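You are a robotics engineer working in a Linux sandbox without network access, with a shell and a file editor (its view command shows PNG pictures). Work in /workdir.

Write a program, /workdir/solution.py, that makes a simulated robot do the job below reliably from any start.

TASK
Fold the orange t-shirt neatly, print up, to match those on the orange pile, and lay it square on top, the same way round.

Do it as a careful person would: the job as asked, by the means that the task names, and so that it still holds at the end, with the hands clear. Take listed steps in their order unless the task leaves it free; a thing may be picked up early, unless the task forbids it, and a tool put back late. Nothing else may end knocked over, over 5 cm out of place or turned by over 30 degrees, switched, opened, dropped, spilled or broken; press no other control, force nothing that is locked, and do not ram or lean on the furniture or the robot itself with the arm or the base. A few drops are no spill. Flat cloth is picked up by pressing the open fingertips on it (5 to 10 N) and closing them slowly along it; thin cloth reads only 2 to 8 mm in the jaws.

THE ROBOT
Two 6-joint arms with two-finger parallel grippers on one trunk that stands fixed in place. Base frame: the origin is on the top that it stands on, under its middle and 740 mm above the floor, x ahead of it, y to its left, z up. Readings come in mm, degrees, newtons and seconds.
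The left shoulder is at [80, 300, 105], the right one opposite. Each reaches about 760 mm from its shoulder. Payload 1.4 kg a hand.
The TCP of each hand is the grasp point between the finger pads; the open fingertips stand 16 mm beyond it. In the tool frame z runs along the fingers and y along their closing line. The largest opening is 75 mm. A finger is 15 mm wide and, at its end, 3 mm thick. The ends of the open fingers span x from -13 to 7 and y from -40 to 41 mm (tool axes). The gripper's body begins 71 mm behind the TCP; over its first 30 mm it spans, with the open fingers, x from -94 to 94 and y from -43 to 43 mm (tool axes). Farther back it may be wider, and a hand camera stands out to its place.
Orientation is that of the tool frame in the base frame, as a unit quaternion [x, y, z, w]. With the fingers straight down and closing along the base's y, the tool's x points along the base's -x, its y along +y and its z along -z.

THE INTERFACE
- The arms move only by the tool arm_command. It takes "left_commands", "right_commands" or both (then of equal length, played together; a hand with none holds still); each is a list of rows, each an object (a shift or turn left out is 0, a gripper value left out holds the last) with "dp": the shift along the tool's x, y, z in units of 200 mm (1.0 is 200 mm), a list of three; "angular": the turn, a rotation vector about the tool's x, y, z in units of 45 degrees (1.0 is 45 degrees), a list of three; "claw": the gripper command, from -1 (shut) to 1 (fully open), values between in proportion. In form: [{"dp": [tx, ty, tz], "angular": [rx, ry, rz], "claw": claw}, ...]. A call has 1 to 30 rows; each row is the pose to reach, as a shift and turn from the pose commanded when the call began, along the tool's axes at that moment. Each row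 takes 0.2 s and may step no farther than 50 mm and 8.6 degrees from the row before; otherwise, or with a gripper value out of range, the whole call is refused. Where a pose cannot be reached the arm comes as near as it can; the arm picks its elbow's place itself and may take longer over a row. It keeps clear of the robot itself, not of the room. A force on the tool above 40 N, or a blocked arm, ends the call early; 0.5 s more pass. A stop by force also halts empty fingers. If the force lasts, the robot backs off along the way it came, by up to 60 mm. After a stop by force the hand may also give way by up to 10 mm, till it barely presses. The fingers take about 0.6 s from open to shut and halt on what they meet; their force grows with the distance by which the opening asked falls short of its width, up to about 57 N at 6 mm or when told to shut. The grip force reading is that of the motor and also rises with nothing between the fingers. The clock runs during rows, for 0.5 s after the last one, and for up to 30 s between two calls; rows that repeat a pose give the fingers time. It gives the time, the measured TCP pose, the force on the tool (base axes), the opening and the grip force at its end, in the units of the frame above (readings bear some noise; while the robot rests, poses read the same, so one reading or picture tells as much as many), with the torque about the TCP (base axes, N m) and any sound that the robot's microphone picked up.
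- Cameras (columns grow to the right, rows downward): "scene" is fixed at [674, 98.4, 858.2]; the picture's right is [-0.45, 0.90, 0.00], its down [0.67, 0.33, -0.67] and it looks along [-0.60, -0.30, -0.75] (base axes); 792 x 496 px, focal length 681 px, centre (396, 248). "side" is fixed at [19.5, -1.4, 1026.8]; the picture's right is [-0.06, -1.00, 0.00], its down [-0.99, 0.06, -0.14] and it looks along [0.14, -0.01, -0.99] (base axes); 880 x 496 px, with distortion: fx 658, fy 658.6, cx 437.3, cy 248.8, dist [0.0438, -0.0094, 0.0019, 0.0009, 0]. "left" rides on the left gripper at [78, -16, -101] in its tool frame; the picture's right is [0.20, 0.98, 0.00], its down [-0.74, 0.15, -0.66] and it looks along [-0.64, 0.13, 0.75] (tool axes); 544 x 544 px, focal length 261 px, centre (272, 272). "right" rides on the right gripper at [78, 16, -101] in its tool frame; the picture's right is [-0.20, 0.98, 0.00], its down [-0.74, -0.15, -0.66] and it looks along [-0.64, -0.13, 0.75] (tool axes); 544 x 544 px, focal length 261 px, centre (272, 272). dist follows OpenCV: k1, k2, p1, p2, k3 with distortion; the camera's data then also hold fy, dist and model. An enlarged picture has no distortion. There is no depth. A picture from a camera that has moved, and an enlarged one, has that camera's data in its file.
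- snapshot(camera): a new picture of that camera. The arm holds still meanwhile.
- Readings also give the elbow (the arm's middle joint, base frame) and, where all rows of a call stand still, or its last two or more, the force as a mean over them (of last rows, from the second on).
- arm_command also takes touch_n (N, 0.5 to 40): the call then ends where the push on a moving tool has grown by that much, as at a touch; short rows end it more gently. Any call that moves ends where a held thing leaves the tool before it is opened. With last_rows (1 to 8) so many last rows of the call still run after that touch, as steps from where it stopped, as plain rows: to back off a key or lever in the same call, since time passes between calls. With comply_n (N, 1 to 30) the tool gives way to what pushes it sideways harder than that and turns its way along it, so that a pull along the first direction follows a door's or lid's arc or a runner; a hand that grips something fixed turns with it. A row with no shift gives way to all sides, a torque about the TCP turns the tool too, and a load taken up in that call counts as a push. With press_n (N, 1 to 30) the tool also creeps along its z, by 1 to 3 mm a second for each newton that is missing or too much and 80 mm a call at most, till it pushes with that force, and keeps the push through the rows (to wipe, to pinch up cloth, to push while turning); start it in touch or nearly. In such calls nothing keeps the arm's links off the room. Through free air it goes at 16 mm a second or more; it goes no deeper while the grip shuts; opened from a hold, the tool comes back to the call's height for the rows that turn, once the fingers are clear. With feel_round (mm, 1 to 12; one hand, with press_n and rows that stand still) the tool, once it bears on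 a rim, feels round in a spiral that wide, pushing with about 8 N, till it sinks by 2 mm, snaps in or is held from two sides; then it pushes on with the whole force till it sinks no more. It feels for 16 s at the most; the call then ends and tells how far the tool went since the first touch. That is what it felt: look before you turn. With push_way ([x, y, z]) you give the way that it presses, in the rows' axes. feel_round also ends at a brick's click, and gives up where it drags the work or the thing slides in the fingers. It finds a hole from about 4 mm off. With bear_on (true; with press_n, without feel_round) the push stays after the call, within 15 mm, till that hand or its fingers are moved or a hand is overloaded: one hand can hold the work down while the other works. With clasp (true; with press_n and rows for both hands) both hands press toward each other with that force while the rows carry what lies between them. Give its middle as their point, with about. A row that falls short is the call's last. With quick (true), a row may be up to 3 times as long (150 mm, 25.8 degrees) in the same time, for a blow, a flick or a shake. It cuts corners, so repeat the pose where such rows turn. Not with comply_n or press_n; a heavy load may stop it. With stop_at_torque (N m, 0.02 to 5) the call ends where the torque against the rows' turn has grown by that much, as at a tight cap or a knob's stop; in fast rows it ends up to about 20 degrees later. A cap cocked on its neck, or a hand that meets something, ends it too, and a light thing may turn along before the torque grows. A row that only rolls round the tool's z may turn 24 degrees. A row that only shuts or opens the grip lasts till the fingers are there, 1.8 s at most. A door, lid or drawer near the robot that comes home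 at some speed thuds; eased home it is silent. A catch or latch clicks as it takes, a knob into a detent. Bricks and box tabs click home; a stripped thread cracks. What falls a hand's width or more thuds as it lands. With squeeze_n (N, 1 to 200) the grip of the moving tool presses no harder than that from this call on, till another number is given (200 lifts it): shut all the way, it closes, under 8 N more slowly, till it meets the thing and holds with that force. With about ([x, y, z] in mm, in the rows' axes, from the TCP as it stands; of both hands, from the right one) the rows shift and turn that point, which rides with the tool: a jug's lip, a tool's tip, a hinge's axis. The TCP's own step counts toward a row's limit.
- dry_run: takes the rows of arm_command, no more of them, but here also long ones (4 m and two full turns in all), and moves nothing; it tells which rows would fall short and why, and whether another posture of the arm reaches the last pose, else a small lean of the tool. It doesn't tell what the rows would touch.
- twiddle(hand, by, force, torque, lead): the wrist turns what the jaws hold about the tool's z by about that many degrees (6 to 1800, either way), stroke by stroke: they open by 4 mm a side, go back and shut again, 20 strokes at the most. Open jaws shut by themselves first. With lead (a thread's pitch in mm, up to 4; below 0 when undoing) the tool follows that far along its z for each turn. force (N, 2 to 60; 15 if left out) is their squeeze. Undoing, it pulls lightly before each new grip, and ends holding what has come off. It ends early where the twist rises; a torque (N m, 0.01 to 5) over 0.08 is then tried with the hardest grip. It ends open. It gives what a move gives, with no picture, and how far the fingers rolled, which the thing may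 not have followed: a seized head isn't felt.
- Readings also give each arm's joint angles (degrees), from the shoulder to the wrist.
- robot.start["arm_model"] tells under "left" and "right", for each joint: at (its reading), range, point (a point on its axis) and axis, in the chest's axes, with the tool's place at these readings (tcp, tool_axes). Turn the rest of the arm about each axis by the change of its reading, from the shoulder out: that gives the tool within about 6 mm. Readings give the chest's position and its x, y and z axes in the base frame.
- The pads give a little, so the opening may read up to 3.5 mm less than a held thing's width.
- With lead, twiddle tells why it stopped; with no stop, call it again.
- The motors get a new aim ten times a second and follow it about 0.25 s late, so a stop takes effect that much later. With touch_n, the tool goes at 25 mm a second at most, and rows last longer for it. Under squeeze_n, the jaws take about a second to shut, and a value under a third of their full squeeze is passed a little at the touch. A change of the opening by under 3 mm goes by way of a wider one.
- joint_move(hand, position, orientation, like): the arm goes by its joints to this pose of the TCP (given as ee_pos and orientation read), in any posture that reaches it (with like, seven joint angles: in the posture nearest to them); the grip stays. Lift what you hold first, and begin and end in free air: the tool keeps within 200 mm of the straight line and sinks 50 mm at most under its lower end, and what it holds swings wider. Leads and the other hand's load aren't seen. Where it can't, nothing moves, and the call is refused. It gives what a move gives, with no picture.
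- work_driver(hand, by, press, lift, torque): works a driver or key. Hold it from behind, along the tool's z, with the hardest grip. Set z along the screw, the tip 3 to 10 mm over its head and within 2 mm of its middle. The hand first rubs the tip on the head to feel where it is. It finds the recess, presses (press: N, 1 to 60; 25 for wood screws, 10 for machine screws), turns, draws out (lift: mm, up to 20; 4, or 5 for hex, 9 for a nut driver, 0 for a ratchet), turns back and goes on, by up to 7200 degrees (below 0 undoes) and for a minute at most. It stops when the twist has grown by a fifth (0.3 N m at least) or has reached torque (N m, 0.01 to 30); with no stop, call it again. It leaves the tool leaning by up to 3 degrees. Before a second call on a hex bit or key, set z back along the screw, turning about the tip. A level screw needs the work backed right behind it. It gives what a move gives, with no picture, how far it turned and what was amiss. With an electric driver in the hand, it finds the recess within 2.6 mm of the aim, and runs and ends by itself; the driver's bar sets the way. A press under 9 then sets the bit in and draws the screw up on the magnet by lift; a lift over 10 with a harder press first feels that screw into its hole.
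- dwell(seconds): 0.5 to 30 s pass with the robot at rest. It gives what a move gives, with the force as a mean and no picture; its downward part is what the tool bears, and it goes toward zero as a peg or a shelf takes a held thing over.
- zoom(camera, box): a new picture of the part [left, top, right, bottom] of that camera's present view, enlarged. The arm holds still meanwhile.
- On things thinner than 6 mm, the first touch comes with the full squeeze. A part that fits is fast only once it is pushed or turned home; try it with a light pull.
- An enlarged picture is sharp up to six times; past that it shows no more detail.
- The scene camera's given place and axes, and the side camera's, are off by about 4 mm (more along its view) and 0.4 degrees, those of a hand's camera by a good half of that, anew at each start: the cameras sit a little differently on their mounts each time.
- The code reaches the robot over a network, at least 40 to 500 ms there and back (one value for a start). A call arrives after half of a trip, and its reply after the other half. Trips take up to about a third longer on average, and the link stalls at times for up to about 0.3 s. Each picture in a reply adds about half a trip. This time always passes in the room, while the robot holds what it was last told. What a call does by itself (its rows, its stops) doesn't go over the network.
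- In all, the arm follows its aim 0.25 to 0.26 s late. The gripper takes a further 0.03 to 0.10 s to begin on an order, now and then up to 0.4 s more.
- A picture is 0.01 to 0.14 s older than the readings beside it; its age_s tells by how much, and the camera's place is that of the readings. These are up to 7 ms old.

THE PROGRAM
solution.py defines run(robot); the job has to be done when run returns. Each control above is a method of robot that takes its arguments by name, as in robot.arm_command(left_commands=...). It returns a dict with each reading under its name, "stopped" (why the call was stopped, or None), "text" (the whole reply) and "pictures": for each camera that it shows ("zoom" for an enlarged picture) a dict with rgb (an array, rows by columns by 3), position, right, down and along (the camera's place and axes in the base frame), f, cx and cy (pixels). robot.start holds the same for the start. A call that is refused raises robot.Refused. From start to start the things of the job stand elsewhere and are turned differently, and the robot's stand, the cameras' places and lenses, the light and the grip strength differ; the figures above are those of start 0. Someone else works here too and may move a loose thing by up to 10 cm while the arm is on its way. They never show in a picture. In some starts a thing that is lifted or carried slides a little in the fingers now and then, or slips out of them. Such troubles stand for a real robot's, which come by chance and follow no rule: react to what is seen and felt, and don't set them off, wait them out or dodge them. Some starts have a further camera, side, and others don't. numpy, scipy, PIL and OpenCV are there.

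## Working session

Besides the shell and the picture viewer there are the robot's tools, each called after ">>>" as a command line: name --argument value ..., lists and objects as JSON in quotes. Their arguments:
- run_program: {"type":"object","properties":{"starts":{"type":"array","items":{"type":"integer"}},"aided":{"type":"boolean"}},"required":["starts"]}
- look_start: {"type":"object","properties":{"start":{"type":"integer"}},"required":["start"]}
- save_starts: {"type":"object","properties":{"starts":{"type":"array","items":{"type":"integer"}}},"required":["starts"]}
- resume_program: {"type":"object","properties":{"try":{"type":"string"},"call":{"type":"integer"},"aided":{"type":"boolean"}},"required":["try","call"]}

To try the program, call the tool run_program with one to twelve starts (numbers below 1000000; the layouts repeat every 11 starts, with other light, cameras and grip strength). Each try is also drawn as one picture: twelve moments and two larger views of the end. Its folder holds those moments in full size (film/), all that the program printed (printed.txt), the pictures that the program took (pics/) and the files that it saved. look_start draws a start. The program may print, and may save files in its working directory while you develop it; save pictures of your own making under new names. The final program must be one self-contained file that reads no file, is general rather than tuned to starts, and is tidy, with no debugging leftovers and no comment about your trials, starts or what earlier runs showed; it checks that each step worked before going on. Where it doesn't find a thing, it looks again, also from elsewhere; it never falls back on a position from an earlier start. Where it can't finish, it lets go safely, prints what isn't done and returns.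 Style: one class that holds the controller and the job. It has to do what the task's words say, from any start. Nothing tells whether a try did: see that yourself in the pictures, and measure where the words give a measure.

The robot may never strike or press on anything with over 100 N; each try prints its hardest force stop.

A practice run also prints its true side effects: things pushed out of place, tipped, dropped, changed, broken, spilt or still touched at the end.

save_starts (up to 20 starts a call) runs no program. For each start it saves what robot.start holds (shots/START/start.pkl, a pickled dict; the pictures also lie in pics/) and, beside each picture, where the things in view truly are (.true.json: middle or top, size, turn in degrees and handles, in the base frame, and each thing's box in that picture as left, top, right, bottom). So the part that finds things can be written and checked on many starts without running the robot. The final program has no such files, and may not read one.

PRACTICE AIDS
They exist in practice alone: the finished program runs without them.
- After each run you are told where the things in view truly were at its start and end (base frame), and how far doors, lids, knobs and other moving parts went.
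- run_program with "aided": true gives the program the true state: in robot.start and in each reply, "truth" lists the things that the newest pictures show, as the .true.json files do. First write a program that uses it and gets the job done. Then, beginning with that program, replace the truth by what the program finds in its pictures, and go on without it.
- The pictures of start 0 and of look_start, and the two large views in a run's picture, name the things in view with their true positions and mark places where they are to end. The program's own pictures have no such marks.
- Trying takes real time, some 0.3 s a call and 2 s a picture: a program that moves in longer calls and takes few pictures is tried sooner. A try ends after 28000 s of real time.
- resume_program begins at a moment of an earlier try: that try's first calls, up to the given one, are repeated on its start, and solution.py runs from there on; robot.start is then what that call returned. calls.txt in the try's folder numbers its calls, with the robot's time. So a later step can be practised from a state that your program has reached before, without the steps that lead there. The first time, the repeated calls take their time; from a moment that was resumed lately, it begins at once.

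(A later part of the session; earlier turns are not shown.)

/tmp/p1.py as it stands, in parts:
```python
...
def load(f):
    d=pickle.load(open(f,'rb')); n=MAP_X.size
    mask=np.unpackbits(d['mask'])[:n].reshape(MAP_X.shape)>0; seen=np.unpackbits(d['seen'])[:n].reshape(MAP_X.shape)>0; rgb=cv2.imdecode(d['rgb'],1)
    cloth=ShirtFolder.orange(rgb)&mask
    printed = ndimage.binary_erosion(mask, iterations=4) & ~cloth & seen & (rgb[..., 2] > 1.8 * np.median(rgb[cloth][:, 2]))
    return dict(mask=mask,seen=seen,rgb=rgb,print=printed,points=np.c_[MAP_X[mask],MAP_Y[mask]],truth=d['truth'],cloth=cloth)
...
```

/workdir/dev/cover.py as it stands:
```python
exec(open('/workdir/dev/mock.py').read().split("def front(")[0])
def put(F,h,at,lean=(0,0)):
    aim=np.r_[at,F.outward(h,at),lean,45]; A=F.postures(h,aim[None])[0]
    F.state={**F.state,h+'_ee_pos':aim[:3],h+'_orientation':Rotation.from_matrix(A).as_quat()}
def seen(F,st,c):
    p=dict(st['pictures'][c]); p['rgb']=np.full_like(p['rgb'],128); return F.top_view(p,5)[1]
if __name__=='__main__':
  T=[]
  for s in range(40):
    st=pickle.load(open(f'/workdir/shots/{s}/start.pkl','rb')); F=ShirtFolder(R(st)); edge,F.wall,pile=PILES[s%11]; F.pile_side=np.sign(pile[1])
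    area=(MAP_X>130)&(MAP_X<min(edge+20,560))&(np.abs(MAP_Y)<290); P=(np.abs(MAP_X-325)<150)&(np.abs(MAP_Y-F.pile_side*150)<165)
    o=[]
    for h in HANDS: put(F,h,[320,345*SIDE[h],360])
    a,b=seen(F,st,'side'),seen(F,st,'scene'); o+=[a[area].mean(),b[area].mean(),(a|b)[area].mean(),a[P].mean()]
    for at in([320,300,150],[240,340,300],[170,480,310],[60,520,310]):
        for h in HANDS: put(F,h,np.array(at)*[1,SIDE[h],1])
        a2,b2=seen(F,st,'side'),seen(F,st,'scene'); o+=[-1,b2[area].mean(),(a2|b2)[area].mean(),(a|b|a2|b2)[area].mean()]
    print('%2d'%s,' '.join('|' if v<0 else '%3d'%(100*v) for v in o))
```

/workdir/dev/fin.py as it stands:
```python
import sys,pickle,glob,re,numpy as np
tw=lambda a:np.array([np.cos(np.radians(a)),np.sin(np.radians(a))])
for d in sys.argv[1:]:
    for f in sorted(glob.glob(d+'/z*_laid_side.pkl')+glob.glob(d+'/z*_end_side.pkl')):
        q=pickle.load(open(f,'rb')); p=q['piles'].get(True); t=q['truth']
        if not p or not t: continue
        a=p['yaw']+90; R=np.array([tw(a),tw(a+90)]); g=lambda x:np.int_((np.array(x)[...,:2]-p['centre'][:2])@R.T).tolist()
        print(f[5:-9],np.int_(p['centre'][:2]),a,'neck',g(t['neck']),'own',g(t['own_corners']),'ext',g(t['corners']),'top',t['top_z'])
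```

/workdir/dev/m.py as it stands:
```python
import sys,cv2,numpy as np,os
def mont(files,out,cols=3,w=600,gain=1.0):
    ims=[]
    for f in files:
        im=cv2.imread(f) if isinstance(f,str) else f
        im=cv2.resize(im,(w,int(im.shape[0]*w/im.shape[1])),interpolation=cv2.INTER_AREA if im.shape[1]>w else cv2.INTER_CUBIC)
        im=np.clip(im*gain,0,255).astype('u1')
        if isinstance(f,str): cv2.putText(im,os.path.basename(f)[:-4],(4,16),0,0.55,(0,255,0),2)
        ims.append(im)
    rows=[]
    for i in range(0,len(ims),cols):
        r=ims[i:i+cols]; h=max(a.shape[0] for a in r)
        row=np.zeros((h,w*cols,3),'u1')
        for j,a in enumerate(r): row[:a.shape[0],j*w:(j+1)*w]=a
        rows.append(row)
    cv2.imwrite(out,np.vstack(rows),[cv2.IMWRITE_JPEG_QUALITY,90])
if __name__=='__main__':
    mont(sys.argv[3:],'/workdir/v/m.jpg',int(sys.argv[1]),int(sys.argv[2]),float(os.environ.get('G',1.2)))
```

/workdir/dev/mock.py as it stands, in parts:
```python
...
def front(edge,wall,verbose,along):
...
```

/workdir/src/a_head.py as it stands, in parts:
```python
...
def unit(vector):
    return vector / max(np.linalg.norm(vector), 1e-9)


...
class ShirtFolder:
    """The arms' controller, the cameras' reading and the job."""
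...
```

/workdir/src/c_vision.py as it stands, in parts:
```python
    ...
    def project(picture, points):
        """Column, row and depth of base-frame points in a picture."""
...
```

```bash
cd /workdir; cat dev/rect.py; python3 dev/rect.py 4 runs/036_start*/z*_laid_side.pkl; python3 dev/fin.py runs/036_start*; grep -h "NOTE laid" runs/036_start*/log.txt; cat dev/mock.py
```

```text
"""rect.py COLS files.pkl : zooms rectified in the top slab's true frame (collar up), with its rectangle and +15"""
import sys,pickle; sys.path.insert(0,'/workdir')
import numpy as np,cv2
exec(''.join(open('/workdir/src/'+f).read() for f in ('a_head.py','b_motion.py','c_vision.py','d_job.py')))
K=1.5; H=165; out=[]
for f in sys.argv[2:]:
    d=pickle.load(open(f,'rb')); im=cv2.imread(f[:-3]+'jpg'); t=d['piles'].get(True) if d.get('piles') else None
    pose=np.r_[t['centre'][:2],t['yaw']+90] if t else d['pile']
    a,b=np.meshgrid(np.arange(H,-H,-1/K),np.arange(H,-H,-1/K),indexing='ij')
    P=pose[:2]+a[...,None]*towards(pose[2])+b[...,None]*towards(pose[2]+90)
    u,v,_=ShirtFolder.project(d['p'],np.dstack([P,np.full(a.shape,52.)]))
    r=cv2.convertScaleAbs(cv2.remap(im,u.astype('f4')-.5,v.astype('f4')-.5,cv2.INTER_LINEAR),alpha=1.25)
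    for m,c in((0,(0,255,0)),(15,(255,200,0))):
        for x in(-1,1):
            for y in(-1,1):
                q=np.array([H+x*(107.5+m),H+y*(122+m)])*K
                cv2.line(r,tuple(np.int_(q)),tuple(np.int_(q-[x*60,0])),c,1); cv2.line(r,tuple(np.int_(q)),tuple(np.int_(q-[0,y*60])),c,1)
    cv2.putText(r,f.replace('runs/','')[:-4][-34:],(3,14),0,.5,(0,255,255),1); out.append(r)
n=int(sys.argv[1]); out+=[out[0]*0]*(-len(out)%n)
cv2.imwrite('/workdir/v/m.jpg',np.vstack([np.hstack(out[i:i+n]) for i in range(0,len(out),n)]))
036_start35/z252_laid [ 329 -126] 6.0 neck [121, 30] own [[113, 83], [97, 23], [65, 20], [-20, -17]] ext [[-118, 117], [-83, -77], [125, -81], [109, 111]] top 84.0
036_start35/z309_end [ 131 -564] 5.0 neck [114, 29] own [[109, 77], [90, 20], [58, 16], [-28, -18]] ext [[-124, 118], [-92, -78], [116, -86], [106, 110]] top 83.0
036_start36/z229_laid [ 336 -145] -10.0 neck [106, 9] own [[-89, -16], [-27, 88], [39, 70], [-24, 13]] ext [[-147, -47], [90, -74], [101, 109], [-103, 130]] top 86.0
036_start37/z225_laid [338 117] 186.0 neck [126, 18] own [[103, 110], [63, 34], [2, 53], [42, 2]] ext [[-118, 110], [-102, -73], [113, -82], [108, 124]] top 96.0
036_start37/z274_end [272 491] 182.0 neck [128, 12] own [[105, 106], [66, 29], [4, 47], [44, -2]] ext [[-114, 105], [-100, -78], [114, -88], [111, 118]] top 96.0
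036_start39/z246_laid [ 288 -177] 22.0 neck [121, 1] own [[100, 50], [63, 28], [3, 30], [-14, -29]] ext [[-107, 109], [-107, -75], [120, -77], [107, 100]] top 108.0
036_start41/z231_laid [ 308 -176] 19.0 neck [123, 12] own [[96, 61], [111, -13], [80, 40], [12, -26]] ext [[-119, 101], [-124, -43], [123, -102], [109, 105]] top 85.0
036_start41/z286_end [ 170 -511] 14.0 neck [115, 9] own [[90, 57], [104, -17], [74, 37], [4, -28]] ext [[-125, 100], [-131, -44], [114, -107], [103, 101]] top 85.0
036_start42/z256_laid [ 330 -191] -18.0 neck [112, 9] own [[101, 55], [85, -6], [28, 35], [-23, 0]] ext [[-125, -77], [84, -109], [105, 97], [-102, 125]] top 81.0
036_start44/z292_laid [332 116] 177.0 neck [109, 36] own [[85, 110], [50, 34], [-15, 34], [-67, 33]] ext [[-118, -86], [112, -43], [93, 121], [-125, 106]] top 97.0
036_start44/z343_end [203 525] 177.0 neck [114, 31] own [[92, 104], [53, 32], [-11, 32], [-63, 34]] ext [[-116, -86], [86, -74], [101, 114], [-113, 110]] top 96.0
   NOTE laid [22.9, 18.6, 8.4] shift [11.4, 12.8] overhang 20.2
   NOTE laid [14.3, 11.8, -4.1] shift [3.1, 22.0] overhang 35.3
   NOTE laid [15.9, 19.2, 9.9] shift [1.2, 11.7] overhang 29.1
   NOTE laid [23.7, -16.2, 2.6] shift [6.0, -14.6] overhang 14.2
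   NOTE laid [27.0, -14.1, 3.0] shift [13.3, -12.9] overhang 20.3
   NOTE laid [-0.0, 12.8, 5.7] shift [-3.4, 10.5] overhang 21.5
   NOTE laid [10.1, 20.6, 9.7] shift [-4.6, 13.3] overhang 20.9
"""kinematic stand-in: checks reach and arm-to-arm gaps of every planned move"""
import os,sys,pickle,numpy as np
exec(''.join(open('/workdir/src/'+f).read() for f in ('a_head.py','b_motion.py','c_vision.py','d_job.py')))
class R:
    Refused=KeyError
    def __init__(s,st): s.start=st; s.p={h:(np.array(st[h+'_ee_pos']),Rotation.from_quat(st[h+'_orientation']).as_matrix()) for h in HANDS}; s.t=0; s.span=500; s.verbose=True
    def dry_run(s,**k):
        n=len(next(iter(k.values()))); B={}
        for h in HANDS:
            p,A=s.p[h]; rows=k.get(h+'_commands',[dict(dp=[0,0,0],angular=[0,0,0])]*n)
            B[h]=solve_arm(h,np.array([p+A@np.array(r['dp'])*200 for r in rows]),np.array([A@Rotation.from_rotvec(np.radians(np.array(r['angular'])*45)).as_matrix() for r in rows]))[1]
        gap=min((cdist(l[:,:3],r[:,:3])-l[:,3:]-r[:,3]).min() for l,r in zip(B['left'],B['right']))
        if gap<15: print('   dry short',int(gap))
        return dict(text='ok' if gap>=15 else 'short')
    def joint_move(s,hand,position,orientation,like):
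        print('   JOINT MOVE'); s.p[hand]=(np.array(position,float),Rotation.from_quat(orientation).as_matrix()); return s.out
    def arm_command(s,quick=False,**k):
        P={h:[s.p[h]] for h in HANDS}; n=len(next(iter(k.values())))
        for h in HANDS:
            p,A=s.p[h]
            for i in range(n):
                r=k[h+'_commands'][i] if h+'_commands' in k else dict(dp=[0,0,0],angular=[0,0,0])
                q=(p+A@np.array(r['dp'])*200,A@Rotation.from_rotvec(np.radians(np.array(r['angular'])*45)).as_matrix())
                d=np.linalg.norm(q[0]-P[h][-1][0]); a=np.degrees(Rotation.from_matrix(q[1]@P[h][-1][1].T).magnitude())
                assert d<=50*(3 if quick else 1) and a<=8.6*(3 if quick else 1),(d,a)
                P[h].append(q)
            s.p[h]=P[h][-1]
        B={h:solve_arm(h,np.array([a for a,b in P[h]]),np.array([b for a,b in P[h]])) for h in HANDS}
        gap=[(cdist(l[:,:3],r[:,:3])-l[:,3:]-r[:,3]).min() for l,r in zip(B['left'][1],B['right'][1])]
        kk=np.argmin(gap); l,r=B['left'][1][kk],B['right'][1][kk]; D=cdist(l[:,:3],r[:,:3])-l[:,3:]-r[:,3]; ij=np.unravel_index(D.argmin(),D.shape); NM=['up']*5+['fore']*6+['wr0','motor','wr','wr2']+['rail']*2+['body']*2+['cam0','cam']+['fin']*2
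        pair=(NM[ij[0]],np.int_(l[ij[0],:3]).tolist(),NM[ij[1]],np.int_(r[ij[1],:3]).tolist()) if min(gap)<25 else ''
        low=min((B[h][1][:,:-2,2]-B[h][1][:,:-2,3]).min() for h in HANDS)
        s.t+=n*.2+.8; fr=sys._getframe(2).f_code.co_name
        tilt={h:int(np.degrees(np.arccos(np.clip(-s.p[h][1][2,2],-1,1)))) for h in HANDS}
        if s.verbose or min(gap)<25 or low<-15 or not all(B[h][0].all() for h in HANDS): print(' ',fr,n,'gap %.0f@%d low %.0f'%(min(gap),np.argmin(gap),low),'bad',[int((~B[h][0]).sum()) for h in HANDS],*[(np.int_(s.p[h][0]).tolist(),tilt[h]) for h in HANDS],pair)
        out=dict(stopped=None,text='')
        for h in HANDS: out.update({h+'_ee_pos':s.p[h][0],h+'_orientation':Rotation.from_matrix(s.p[h][1]).as_quat(),h+'_grip_width':6.6})
        d=out['left_ee_pos'][1]-out['right_ee_pos'][1]
        if fr=='hang_up' and d>s.span: out['left_ee_pos']=out['left_ee_pos']-[0,(d-s.span)/2,0]; out['right_ee_pos']=out['right_ee_pos']+[0,(d-s.span)/2,0]
        s.out=out; return out
def poly(P):
    m=np.zeros(MAP_X.shape,'u1'); cv2.fillPoly(m,[np.int32(np.c_[(860-P[:,1])/2,(680-P[:,0])/2].round())],1); mask=m>0
    b=max(cv2.findContours(m,cv2.RETR_EXTERNAL,cv2.CHAIN_APPROX_NONE)[0],key=len)[:,0]; b=np.c_[MAP_X[b[:,1],0],MAP_Y[0,b[:,0]]]
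    return dict(height=5,mask=mask,seen=np.ones_like(mask),outline=resample(ndimage.gaussian_filter1d(b,1.2,axis=0,mode='wrap'),4),points=np.c_[MAP_X[mask],MAP_Y[mask]],print=np.zeros(3),outside=CELL*(ndimage.distance_transform_edt(~mask)-ndimage.distance_transform_edt(mask)))
full=np.vstack([PATTERN[::-1]*[-1,1],PATTERN]); clip=lambda lo,hi,b=999:np.c_[np.clip(full[:,0],lo,hi),np.minimum(full[:,1],b)]
PILES=[(450,np.inf,(205,520,180)),(550,550,(106,-549,30)),(600,600,(123,-561,3)),(600,600,(192,-582,-13)),(497,np.inf,(271,509,182)),(600,600,(187,-554,31)),(600,600,(207,-536,16)),(600,600,(240,-520,-1)),(600,600,(176,-505,17)),(600,600,(111,-567,-20)),(600,600,(180,-536,30))]
def make(edge,wall,verbose,side=-1):
    r=R(pickle.load(open('/workdir/shots/0/start.pkl','rb'))); r.verbose=verbose; F=ShirtFolder(r); F.edge=edge; F.wall=wall; F.limit=min(edge-12,wall-56); F.hem_side=side; 
    F.aim_error=lambda *a:np.zeros(2); F.rim=lambda *a:np.zeros((0,2)); F.snapshot=lambda c:0; F.move({h:F.resting(h) for h in HANDS}); return r,F
def front(edge,wall,verbose,along):
    r,F=make(edge,wall,verbose,int(os.environ.get('SIDE',1))); F.pile_side=1 if wall>1e4 else -1; F.look=lambda *a:poly(F.on_table(np.array([340,250,-90.]),clip(-105,105))); side=F.hem_side
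    def hold(a,b,span):
        r.span=span; assert F.pinch_any({'left':a,'right':b}); print('lay',F.lay_across())
    hold(([310,290],-90),([300,-150],90),520); F.release(rest=False); hold(([F.limit-10,150],-135),([F.limit-10,-150],135),340)
    lie=np.array([545,0,180.-9*side]); lie[:2]=np.array([115,0])-HEM[1]*towards(lie[2])*.97
    v=poly(F.on_table(lie,full)); lie=F.fit_pattern(v,180-9*side,True); print(lie); r.span=414
    assert F.turn_sideways(v,lie[0])
    near=np.clip(F.limit-330,155,185)
    lie=np.array([near+100,-(240+near/2-42)*side,side*93.]); v=poly(F.on_table(lie,clip(-107,999))); print(lie,F.fit_pattern(v,90*side,False))
    F.turn_over(v,lie); lie[2]=side*90; v=poly(F.on_table(lie,clip(-102,999))); F.fold_far_side(v,lie,np.array([102,94]))
    v=poly(F.on_table(lie,clip(-102,102))); strip=F.measure(v,lie); l2=lie.copy(); l2[1]=np.sign(l2[1])*135; F.look=lambda *a:poly(F.on_table(l2,clip(-102,102)))
    print('half',F.fold_in_half(v,strip))
def back(edge,wall,pile,verbose):
    side=int(os.environ.get('SIDE',1))
    r,F=make(edge,wall,verbose,side); T=dict(pile=np.array(pile,float),err=np.array([4,-8,2.]),top=None)
    F.pile_side=int(np.sign(pile[1])); near=np.clip(F.limit-330,155,185); lie=np.array([near+100,-side*float(os.environ.get('Y',130)),side*90.]); v=poly(F.on_table(lie,clip(-105,105,244)))
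    F.neat=lambda *s:True; F.look=lambda *a:v; strip=F.measure(v,lie)
    F.snapshot=lambda c:dict(position=np.array([0,0,1e5])); F.top_view=lambda p,h:(MAP_Y*pile[1]>0,);  F.feel_table=lambda h,g:(ft(h,g),5)[1]
    def rp(p,near,top):
        P=T['pile'] if T['top'] is None else np.r_[F.on_packet(T['pile'],T['top']),T['pile'][2]+T['top'][2]]
        return F.on_packet(P,FLASK),P[2],F.on_packet(P,np.array(list(product((-122,0,122),(-107,107)))).T[...,None])
    F.read_print=rp
    pu=F.push; ft=ShirtFolder.feel_table.__get__(F); lp=F.lay_on_pile
    def push(b,e):
        w=unit((e-b['at'])[:2]); d=np.linalg.norm(e-b['at'])-35; print('  push',int(heading(w)),int(d),'skew',int(wrap(heading(w)-F.pile[2],90)),'lean',int(round(np.linalg.norm(b['lean'])*np.sign(b['lean']@w))),'yaw',int(b['yaw']),'from',F.pile); pu(b,e); T['pile'][:2]+=d*w
    def lay(begin,held,target,grips,again):
        o=lp(begin,held,target,grips,again); P=np.r_[F.on_packet(target,(-84,0)),target[2]]+T['err']; T['top']=np.r_[F.in_packet(T['pile'],P[:2]),P[2]-T['pile'][2]]; return o
    F.push=push; F.lay_on_pile=lay; F.note=print
    F.pile=np.array(pile,float); hand=F.near_hand
    print(F.find_pile(),F.hem_side); F.hem_side=side; print('stack',F.stack(strip)); print('back',F.return_pile(),T['pile'],r.t)
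if __name__=='__main__':
  import traceback
  np.set_printoptions(precision=1,suppress=True,legacy='1.25')
  if 'f' in sys.argv[1]:
   for i,a in enumerate([(600,600),(550,550),(450,np.inf),(497,np.inf)]):
    for al in (0,):
     print('==',a,al)
     try: front(*a,i==0 and al==0,al)
     except (RuntimeError,AssertionError) as e: print('ERR',traceback.format_exc()[-500:])
  if 'b' in sys.argv[1]:
   for i,a in enumerate(PILES):
     if os.environ.get('ONLY') and str(i) not in os.environ['ONLY'].split(): continue
     print('==',i,a)
     try: back(*a,str(i) in sys.argv[2:])
     except (RuntimeError,AssertionError) as e: print('ERR',traceback.format_exc()[-400:])
```

View /workdir/v/m.jpg

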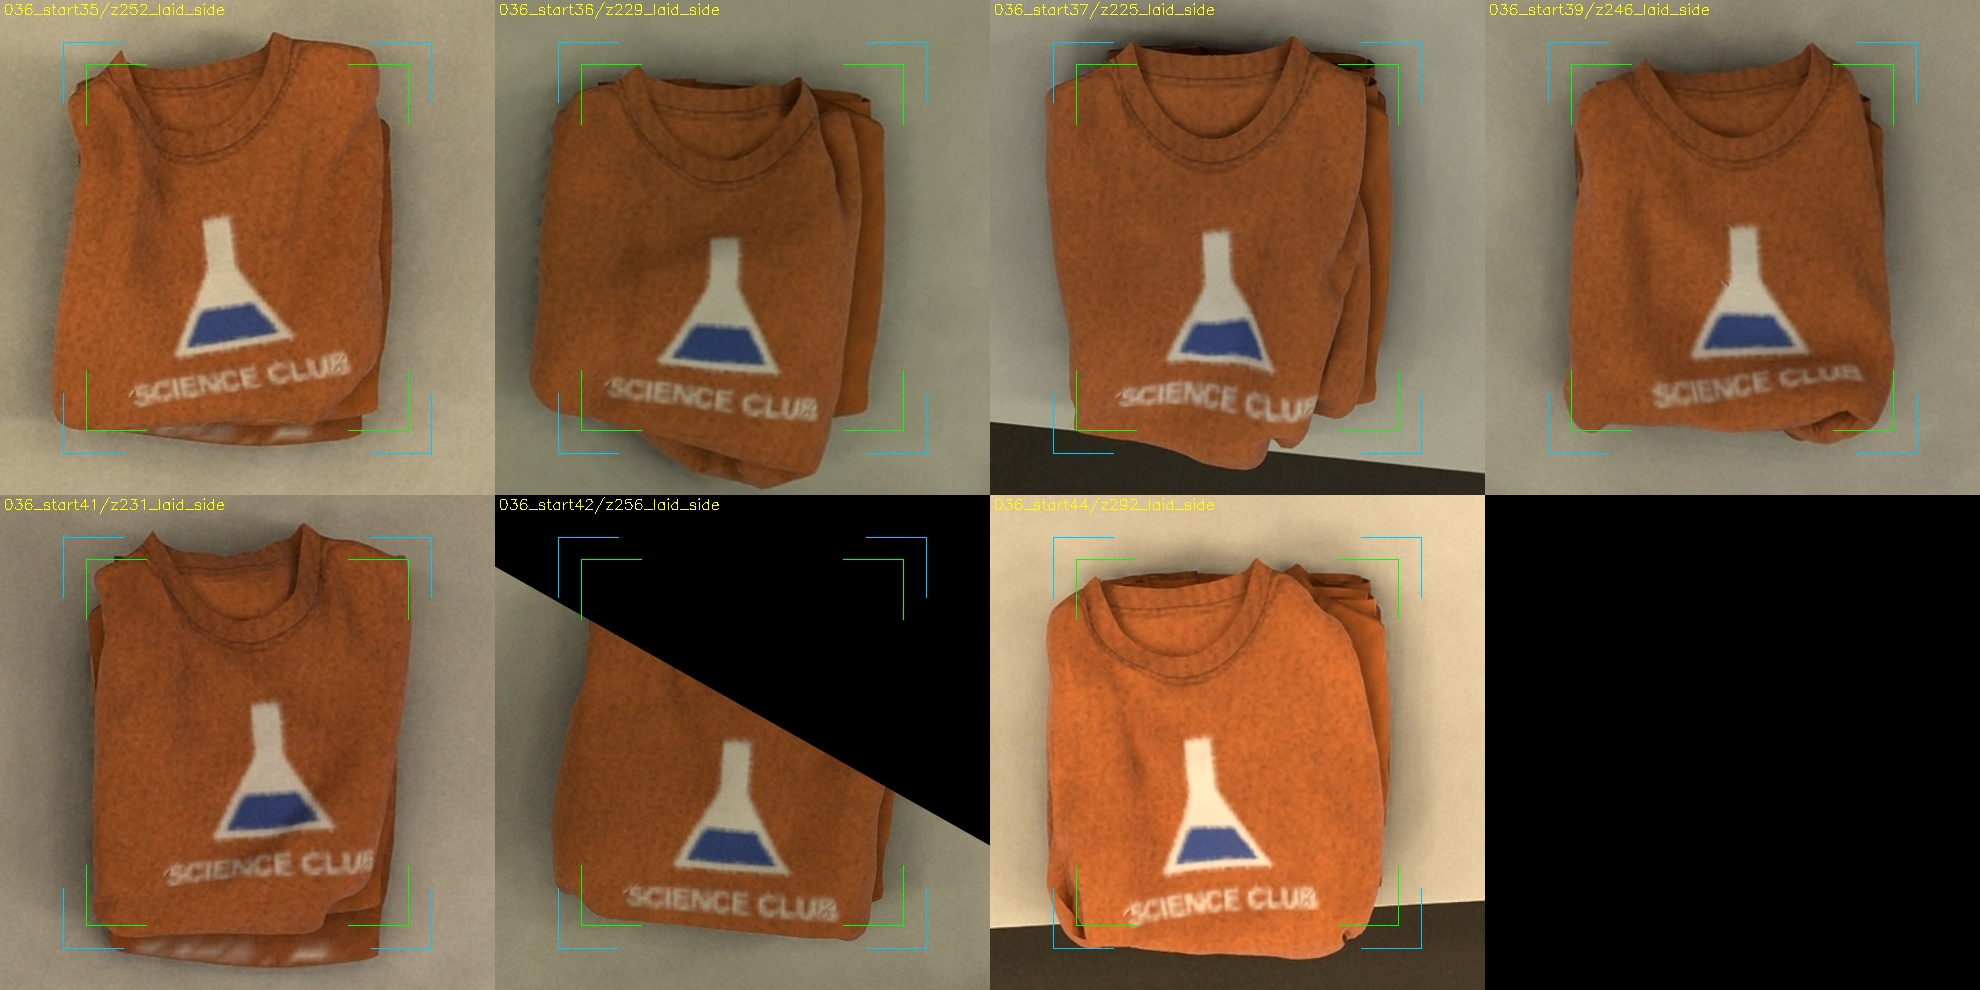

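```bash
cd /workdir; python3 dev/cover.py > /tmp/cov.txt; python3 - <<'E'
import pickle,numpy as np
L=open('/tmp/cov.txt').read().split('\n')
for s in range(40):
    st=pickle.load(open(f'shots/{s}/start.pkl','rb')); o=[]
    for c in('side','scene'):
        p=st['pictures'][c]; P=np.array(p['position']); a=np.array(p['along']); o.append('%s->%s f%d'%(np.int_(P),np.int_(P-a*P[2]/a[2])[:2],p['f']))
    print(L[s],*o)
E
```

```text
 0  91  62 100  98 |  62 100 100 |  62 100 100 |  62 100 100 |  62 100 100 [  19   -1 1026]->[162 -10] f658 [674  98 858]->[  -9 -242] f681
 1 100  25 100 100 |  58 100 100 |  58 100 100 |  94 100 100 | 100 100 100 [ 137  -88 1029]->[265  70] f658 [147 509 858]->[176 -99] f602
 2 100  44 100 100 |  36  99 100 |  39 100 100 |  27 100 100 |   8  99 100 [  69 -133 1012]->[302  -6] f658 [-137 -620  648]->[342 166] f681
 3 100  23 100 100 |  44 100 100 |  21 100 100 |  59 100 100 |  97 100 100 [ 299   22 1026]->[238  93] f427 [ 97 578 796]->[ 212 -130] f681
 4 100  31 100 100 |  61  99 100 |  53 100 100 |  92 100 100 |  99 100 100 [  82   53 1365]->[322  55] f658 [ 131 -485  859]->[227  87] f667
 5 100  57 100 100 |  62  99 100 |  44 100 100 |  37 100 100 |  45 100 100 [  84  -83 1025]->[153  -4] f458 [-289 -486  694]->[419 129] f681
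 6  99  36 100 100 |  43 100 100 |  22 100 100 |   8 100 100 |   9 100 100 [  23  104 1014]->[236  53] f638 [ -73 -580  743]->[298 141] f681
 7 100  59 100 100 |  19  99 100 |  43 100 100 |  11 100 100 |  16 100 100 [ 212  135 1020]->[159  29] f510 [ -3 662 665]->[ 308 -246] f681
 8 100  33 100 100 |  60 100 100 |  69 100 100 |  99 100 100 | 100 100 100 [ 262 -160 1010]->[289  32] f585 [188 494 866]->[157 -51] f610
 9 100  37 100 100 |  46 100 100 |  22 100 100 |  11 100 100 |  11 100 100 [ 109  -25 1029]->[315   9] f443 [ -96 -568  741]->[310 136] f681
10 100  45 100 100 |  56  99 100 |  44 100 100 |  55 100 100 |  74 100 100 [ 275 -107 1017]->[296  34] f570 [-115 -715 1089]->[285 115] f681
11 100  35 100 100 |  45 100 100 |  20 100 100 |   8 100 100 |  19 100 100 [ 241   26 1035]->[180 -89] f392 [-35 586 764]->[ 261 -129] f681
12  13  51  52  18 |  62  66  71 |  60  64  69 |  80  87  90 |  90  95  96 [ -53   -2 1003]->[185  -3] f658 [ -19 -656 1166]->[241 105] f681
13 100  44 100 100 |  59 100 100 |  33 100 100 |  51 100 100 |  70 100 100 [ 242   46 1026]->[146 -25] f439 [ -41 -494  828]->[288 114] f681
14 100  41 100 100 |  57 100 100 |  30 100 100 |  50 100 100 |  71 100 100 [ 264    8 1031]->[276  33] f401 [ -34 -507  831]->[279 118] f681
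15 100  60 100 100 |  60  99 100 |  60 100 100 |  60 100 100 |  60 100 100 [ 29 -91 999]->[293 -55] f629 [ 724 -102  818]->[  0 242] f681
16 100  35 100 100 |  33 100 100 |  20 100 100 |   6 100 100 |  58 100 100 [ 138 -155 1019]->[195  58] f636 [ 25 610 747]->[ 265 -182] f681
17 100  37 100 100 |  33 100 100 |  26 100 100 |   7 100 100 |   4 100 100 [ 349 -187  992]->[255 105] f411 [-51 611 718]->[ 321 -219] f681
18 100  32 100 100 |  41 100 100 |  17 100 100 |   5 100 100 |  51 100 100 [ 132   98 1025]->[298   8] f509 [  -6 -581  764]->[262 114] f681
19 100  50 100 100 |  35 100 100 |  47 100 100 |  47 100 100 |  88  99 100 [  49  114 1014]->[205  40] f551 [ 46 893 959]->[ 231 -184] f681
20  85  18  85  72 |  49 100 100 |  26  96  96 |  72 100 100 |  98 100 100 [ 361 -183  990]->[177 114] f658 [ 98 551 816]->[ 217 -118] f681
21 100  48 100 100 |  61  99 100 |  68 100 100 |  88 100 100 | 100 100 100 [  70   40 1021]->[315  81] f458 [  98  686 1154]->[205 -81] f681
22 100  39 100 100 |  38 100 100 |  33 100 100 |  15 100 100 |   0 100 100 [ 210   87 1033]->[289 -28] f623 [-74 621 708]->[ 299 -179] f681
23 100  43 100 100 |  61 100 100 |  77 100 100 | 100 100 100 | 100 100 100 [  62  -95 1021]->[192 -39] f554 [232 493 868]->[138 -58] f545
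24 100  53 100 100 |  66 100 100 |  49 100 100 |  69 100 100 |  80 100 100 [ 311   22 1019]->[273  60] f500 [ -48 -446  861]->[135 156] f681
25  99  37 100 100 |  61 100 100 |  70 100 100 |  99 100 100 | 100 100 100 [  16 -138 1010]->[231 -56] f637 [183 489 876]->[157 -48] f615
26 100  38 100 100 |  33 100 100 |  29 100 100 |  12 100 100 |   0 100 100 [ 210  -70 1018]->[316 -40] f480 [-61 601 693]->[ 338 -155] f681
27 100  49 100 100 |  21  99 100 |  30 100 100 |   5 100 100 |  47  99 100 [  26   53 1020]->[291  75] f480 [ 19 641 709]->[ 276 -211] f681
28  99  18  99  99 |  49 100 100 |  29  99  99 |  74 100 100 |  99 100 100 [ 102 -154 1016]->[298  78] f658 [110 557 815]->[ 203 -114] f670
29  40  39  59  36 |  29  45  64 |  26  46  62 |   5  43  61 |  18  55  66 [-85   6 990]->[204   3] f658 [-22 616 718]->[ 309 -209] f681
30  86  37  97 100 |  30  94  97 |  25  96  97 |  30  86  97 |  92  97  97 [  -9  -46 1009]->[245 -57] f592 [ 92 620 743]->[ 226 -165] f681
31  84  21  92  70 |  57 100 100 |  49 100 100 |  89 100 100 |  99 100 100 [ 395 -253  961]->[170 120] f658 [125 516 849]->[196 -89] f662
32  99  48  99 100 |  55  99  99 |  32  99  99 |  27  99  99 |  31  99  99 [-22 144 991]->[271  56] f658 [-237 -548  658]->[373 130] f681
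33  70  38  84  95 |  56  76  85 |  23  74  84 |  45  74  87 |  74  93  99 [ 442 -117  982]->[ 66 203] f658 [   8 -528  831]->[245 118] f681
34 100  80 100 100 |  80 100 100 |  80 100 100 |  78 100 100 |  79 100 100 [ 335  164 1001]->[264 -51] f474 [-459  -77  738]->[397  -6] f681
35 100  68 100 100 |  21  99 100 |  42 100 100 |  12 100 100 |  86 100 100 [ 228  125 1019]->[292  43] f518 [ 84 681 661]->[ 255 -229] f681
36 100  56 100 100 |  62 100 100 |  43 100 100 |  36 100 100 |  44 100 100 [ 360  123 1004]->[159 -95] f389 [-281 -494  698]->[415 128] f681
37   7  48  48   0 |  61  63  69 |  68  72  74 |  91  97  97 | 100 100 100 [-42  -8 986]->[221  -8] f658 [ 126 -672 1156]->[218  78] f681
38  88  55  97 100 |  61  97  97 |  35  96  97 |  44  97  97 |  48  96  97 [ -19  -56 1010]->[251 -59] f591 [-322 -538  598]->[503 209] f681
39 100  46 100 100 |  27 100 100 |  30 100 100 |   6 100 100 |  29 100 100 [ 350   40 1013]->[261  11] f409 [  -6 -629  714]->[260 131] f681
```

```bash
cd /workdir; python3 dev/m.py 3 640 $(for s in 12 29 37 33 38 30 20 31 0; do ls shots/$s/pics/*side.png; done)
```

```text
(no output)
```

View /workdir/v/m.jpg

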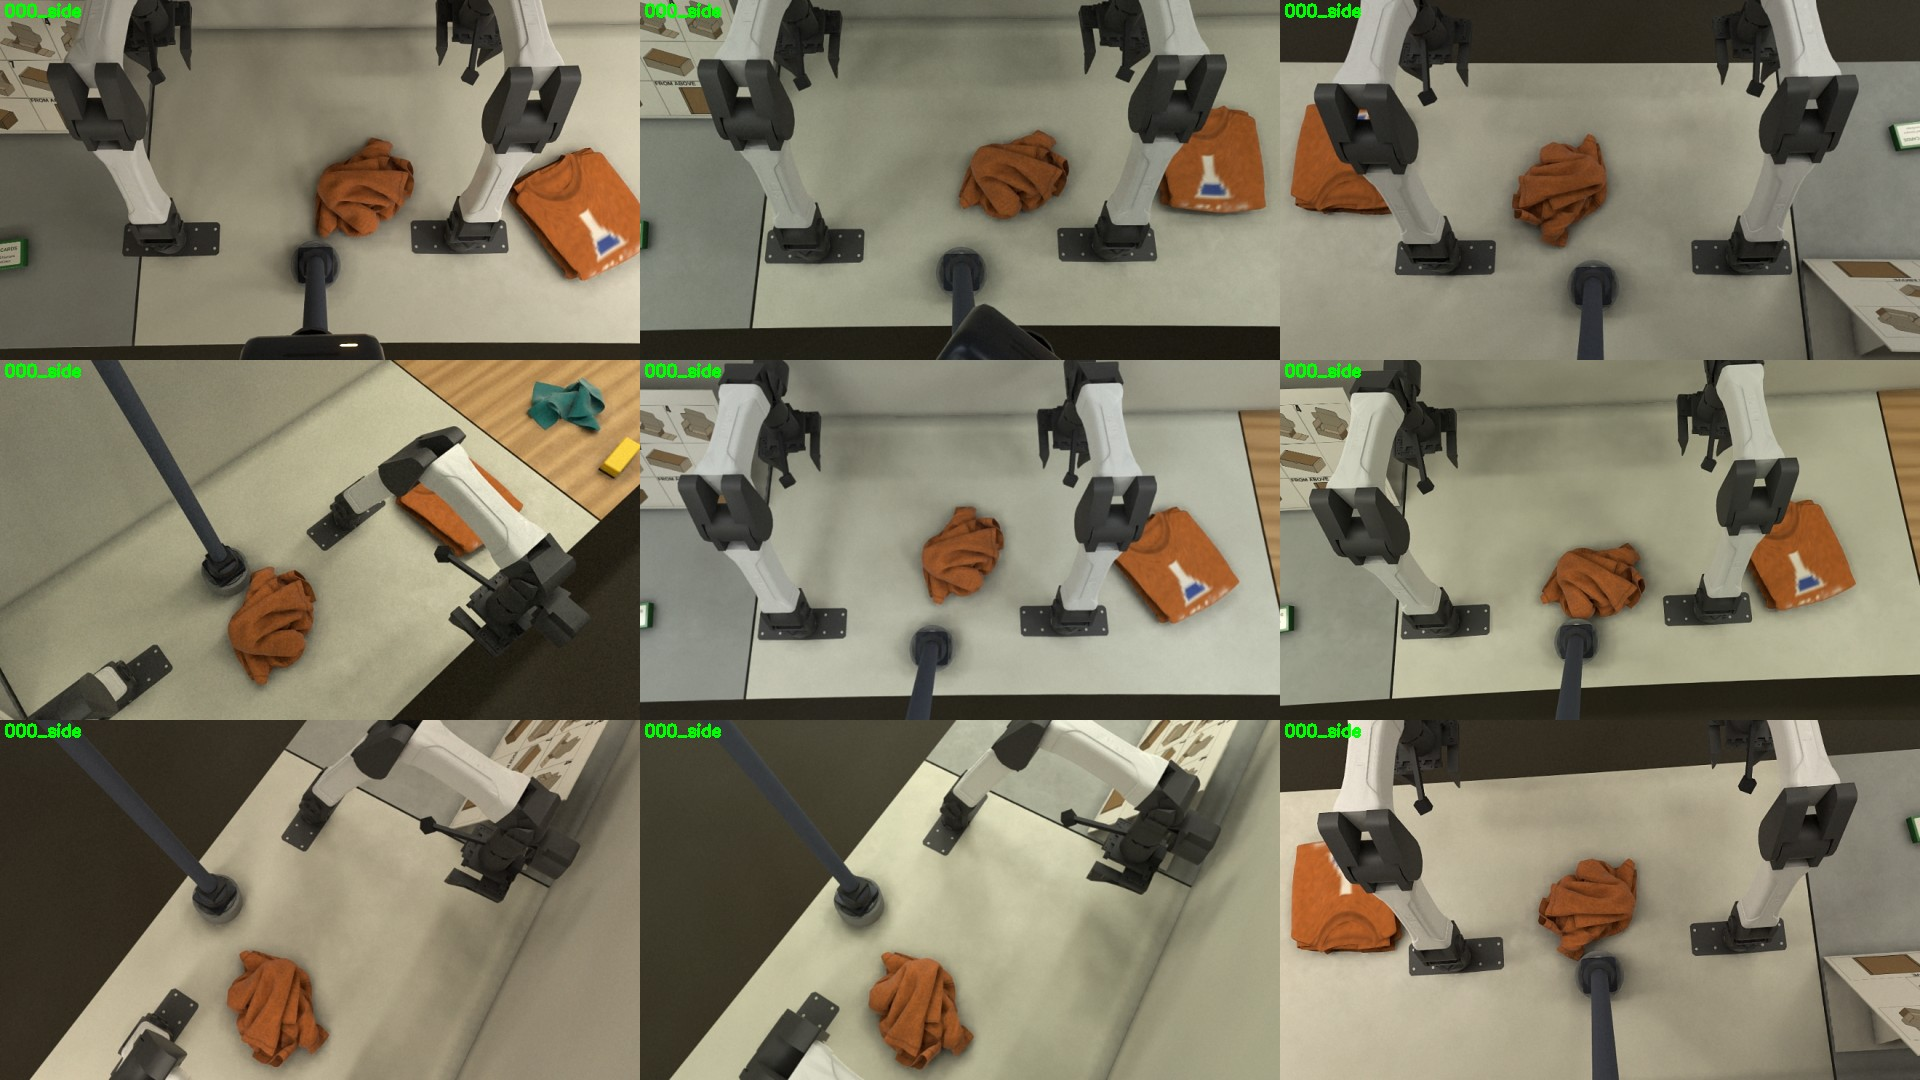

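```bash
cd /workdir; cat > dev/pole.py <<'E'
exec(open('/workdir/dev/mock.py').read().split("def front(")[0])
def plane(s,a,b):
    p=pickle.load(open(f'shots/{s}/start.pkl','rb'))['pictures']['side']; k=880/640
    R=[np.array(p['along'])+np.array(p['right'])*(u*k-p['cx'])/p['f']+np.array(p['down'])*(v*k-p['cy'])/p['f'] for u,v in(a,b)]
    n=unit(np.cross(*R)); return n,n@p['position']
P=[plane(33,(222,200),(103,0)),plane(20,(208,168),(15,0)),plane(31,(208,168),(12,0)),plane(37,(313,290),(310,358))]
for z in(0,100,300,600,900):
    A=np.array([n[:2] for n,d in P]); b=np.array([d-n[2]*z for n,d in P]); x=np.linalg.lstsq(A,b,rcond=None)[0]; print(z,x.round(),(A@x-b).round())
out=[]
for s in(34,5,32,38,33,20,12,29,2):
    st=pickle.load(open(f'shots/{s}/start.pkl','rb')); p=st['pictures']['scene' if s in(34,5,32,38,2) else 'side']; im=np.ascontiguousarray(p['rgb'][:496,:792,::-1])
    for q in np.linspace([0,0,0],[float(sys.argv[1]),0,900],20):
        u,v,d=ShirtFolder.project(p,q)
        if d>50 and abs(u)+abs(v)<9000: cv2.circle(im,(int(u),int(v)),int(18*p['f']/d),(0,255,0),1)
    out.append(cv2.resize(im,(594,372)))
cv2.imwrite('v/m.jpg',np.vstack([np.hstack(out[i:i+3]) for i in(0,3,6)]))
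E
python3 dev/pole.py -240
```

```text
0 [46. -1.] [ 3.  2. -4. -1.]
100 [-69.   4.] [-2.  1.  0.  0.]
300 [-301.   14.] [-13.   0.   9.   3.]
600 [-647.   30.] [-29.  -1.  23.   8.]
900 [-994.   46.] [-45.  -3.  36.  12.]
```

View /workdir/v/m.jpg

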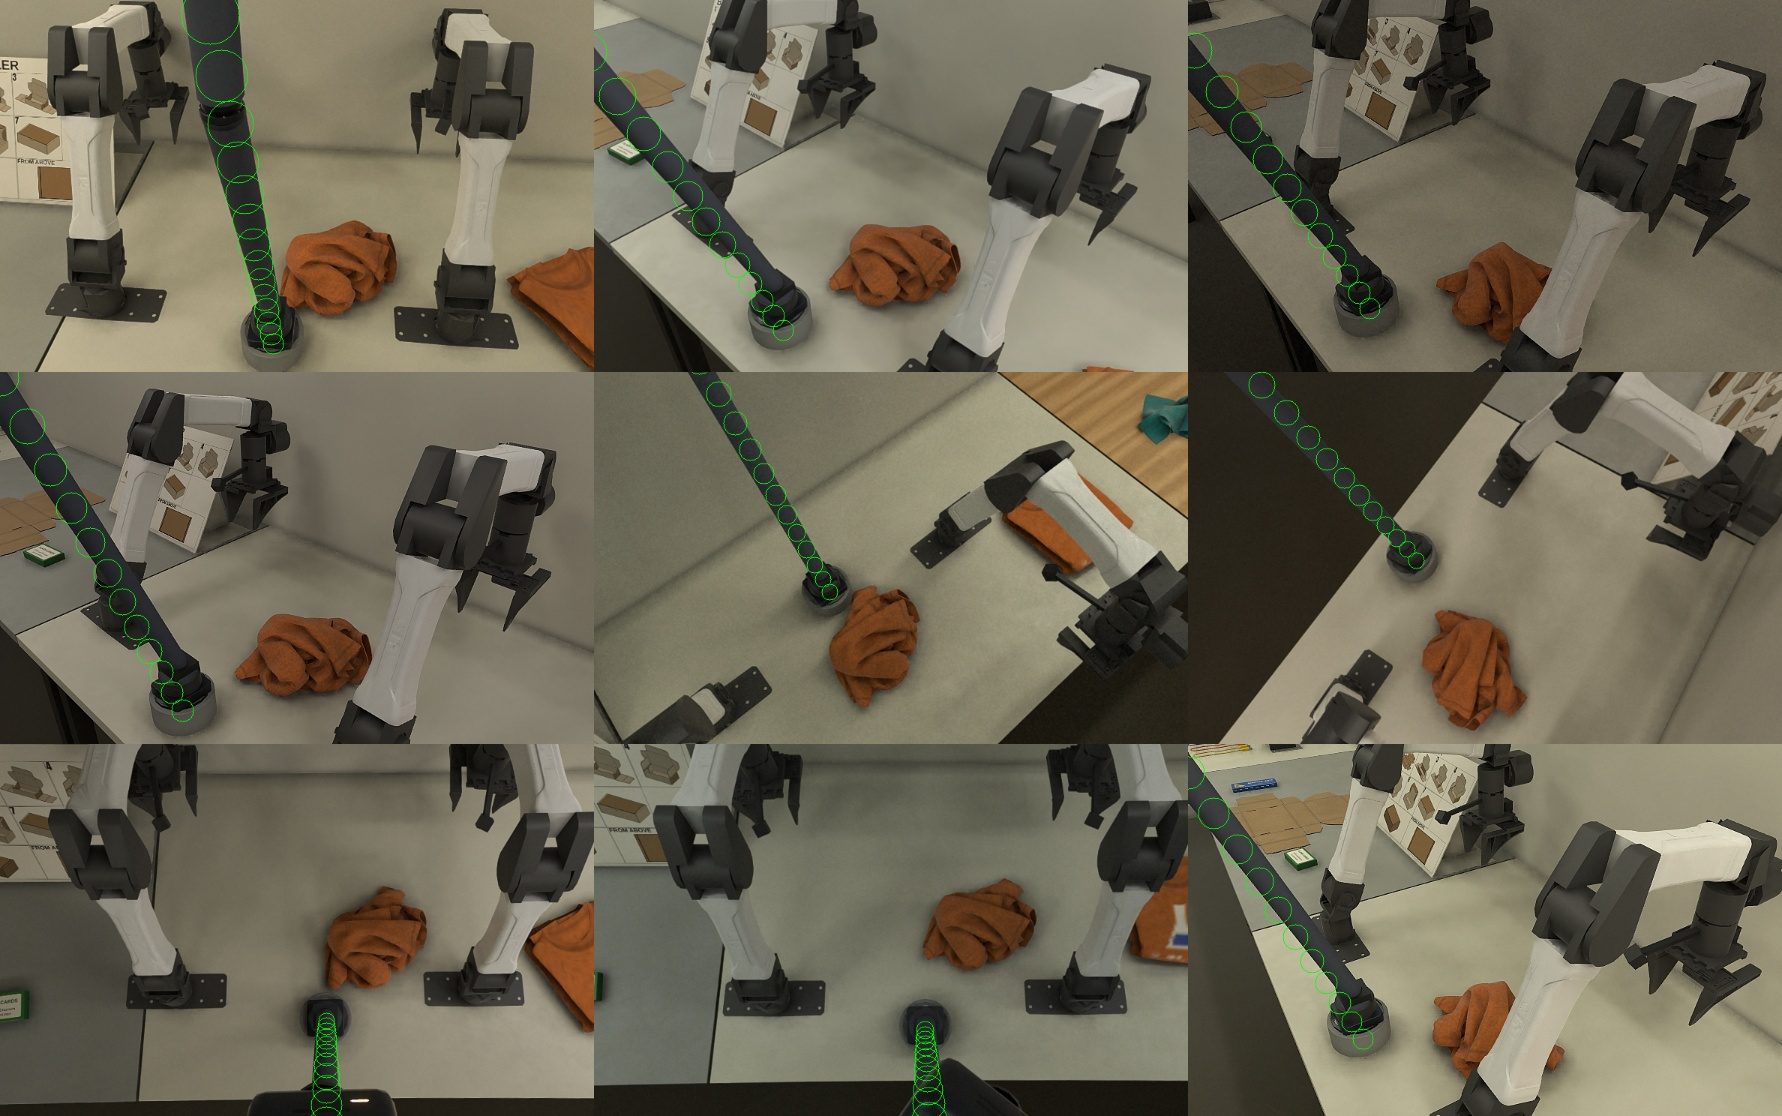

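```bash
cd /workdir; python3 dev/rect.py 4 runs/036_start*/z*_lay_side.pkl 2>&1 | tail -1; ls runs/036_start*/z*_lay_side.pkl; python3 dev/rect.py 4 $(for s in 35 36 37 39 41 42 44; do ls runs/036_start$s/z*_lay_side.pkl | tail -1; done)
```

```text
runs/036_start35/z141_lay_side.pkl
runs/036_start35/z240_lay_side.pkl
runs/036_start36/z118_lay_side.pkl
runs/036_start36/z217_lay_side.pkl
runs/036_start37/z130_lay_side.pkl
runs/036_start37/z213_lay_side.pkl
runs/036_start38/z256_lay_side.pkl
runs/036_start39/z135_lay_side.pkl
runs/036_start39/z233_lay_side.pkl
runs/036_start41/z122_lay_side.pkl
runs/036_start41/z218_lay_side.pkl
runs/036_start42/z159_lay_side.pkl
runs/036_start42/z244_lay_side.pkl
runs/036_start43/z166_lay_side.pkl
runs/036_start44/z183_lay_side.pkl
runs/036_start44/z280_lay_side.pkl
```

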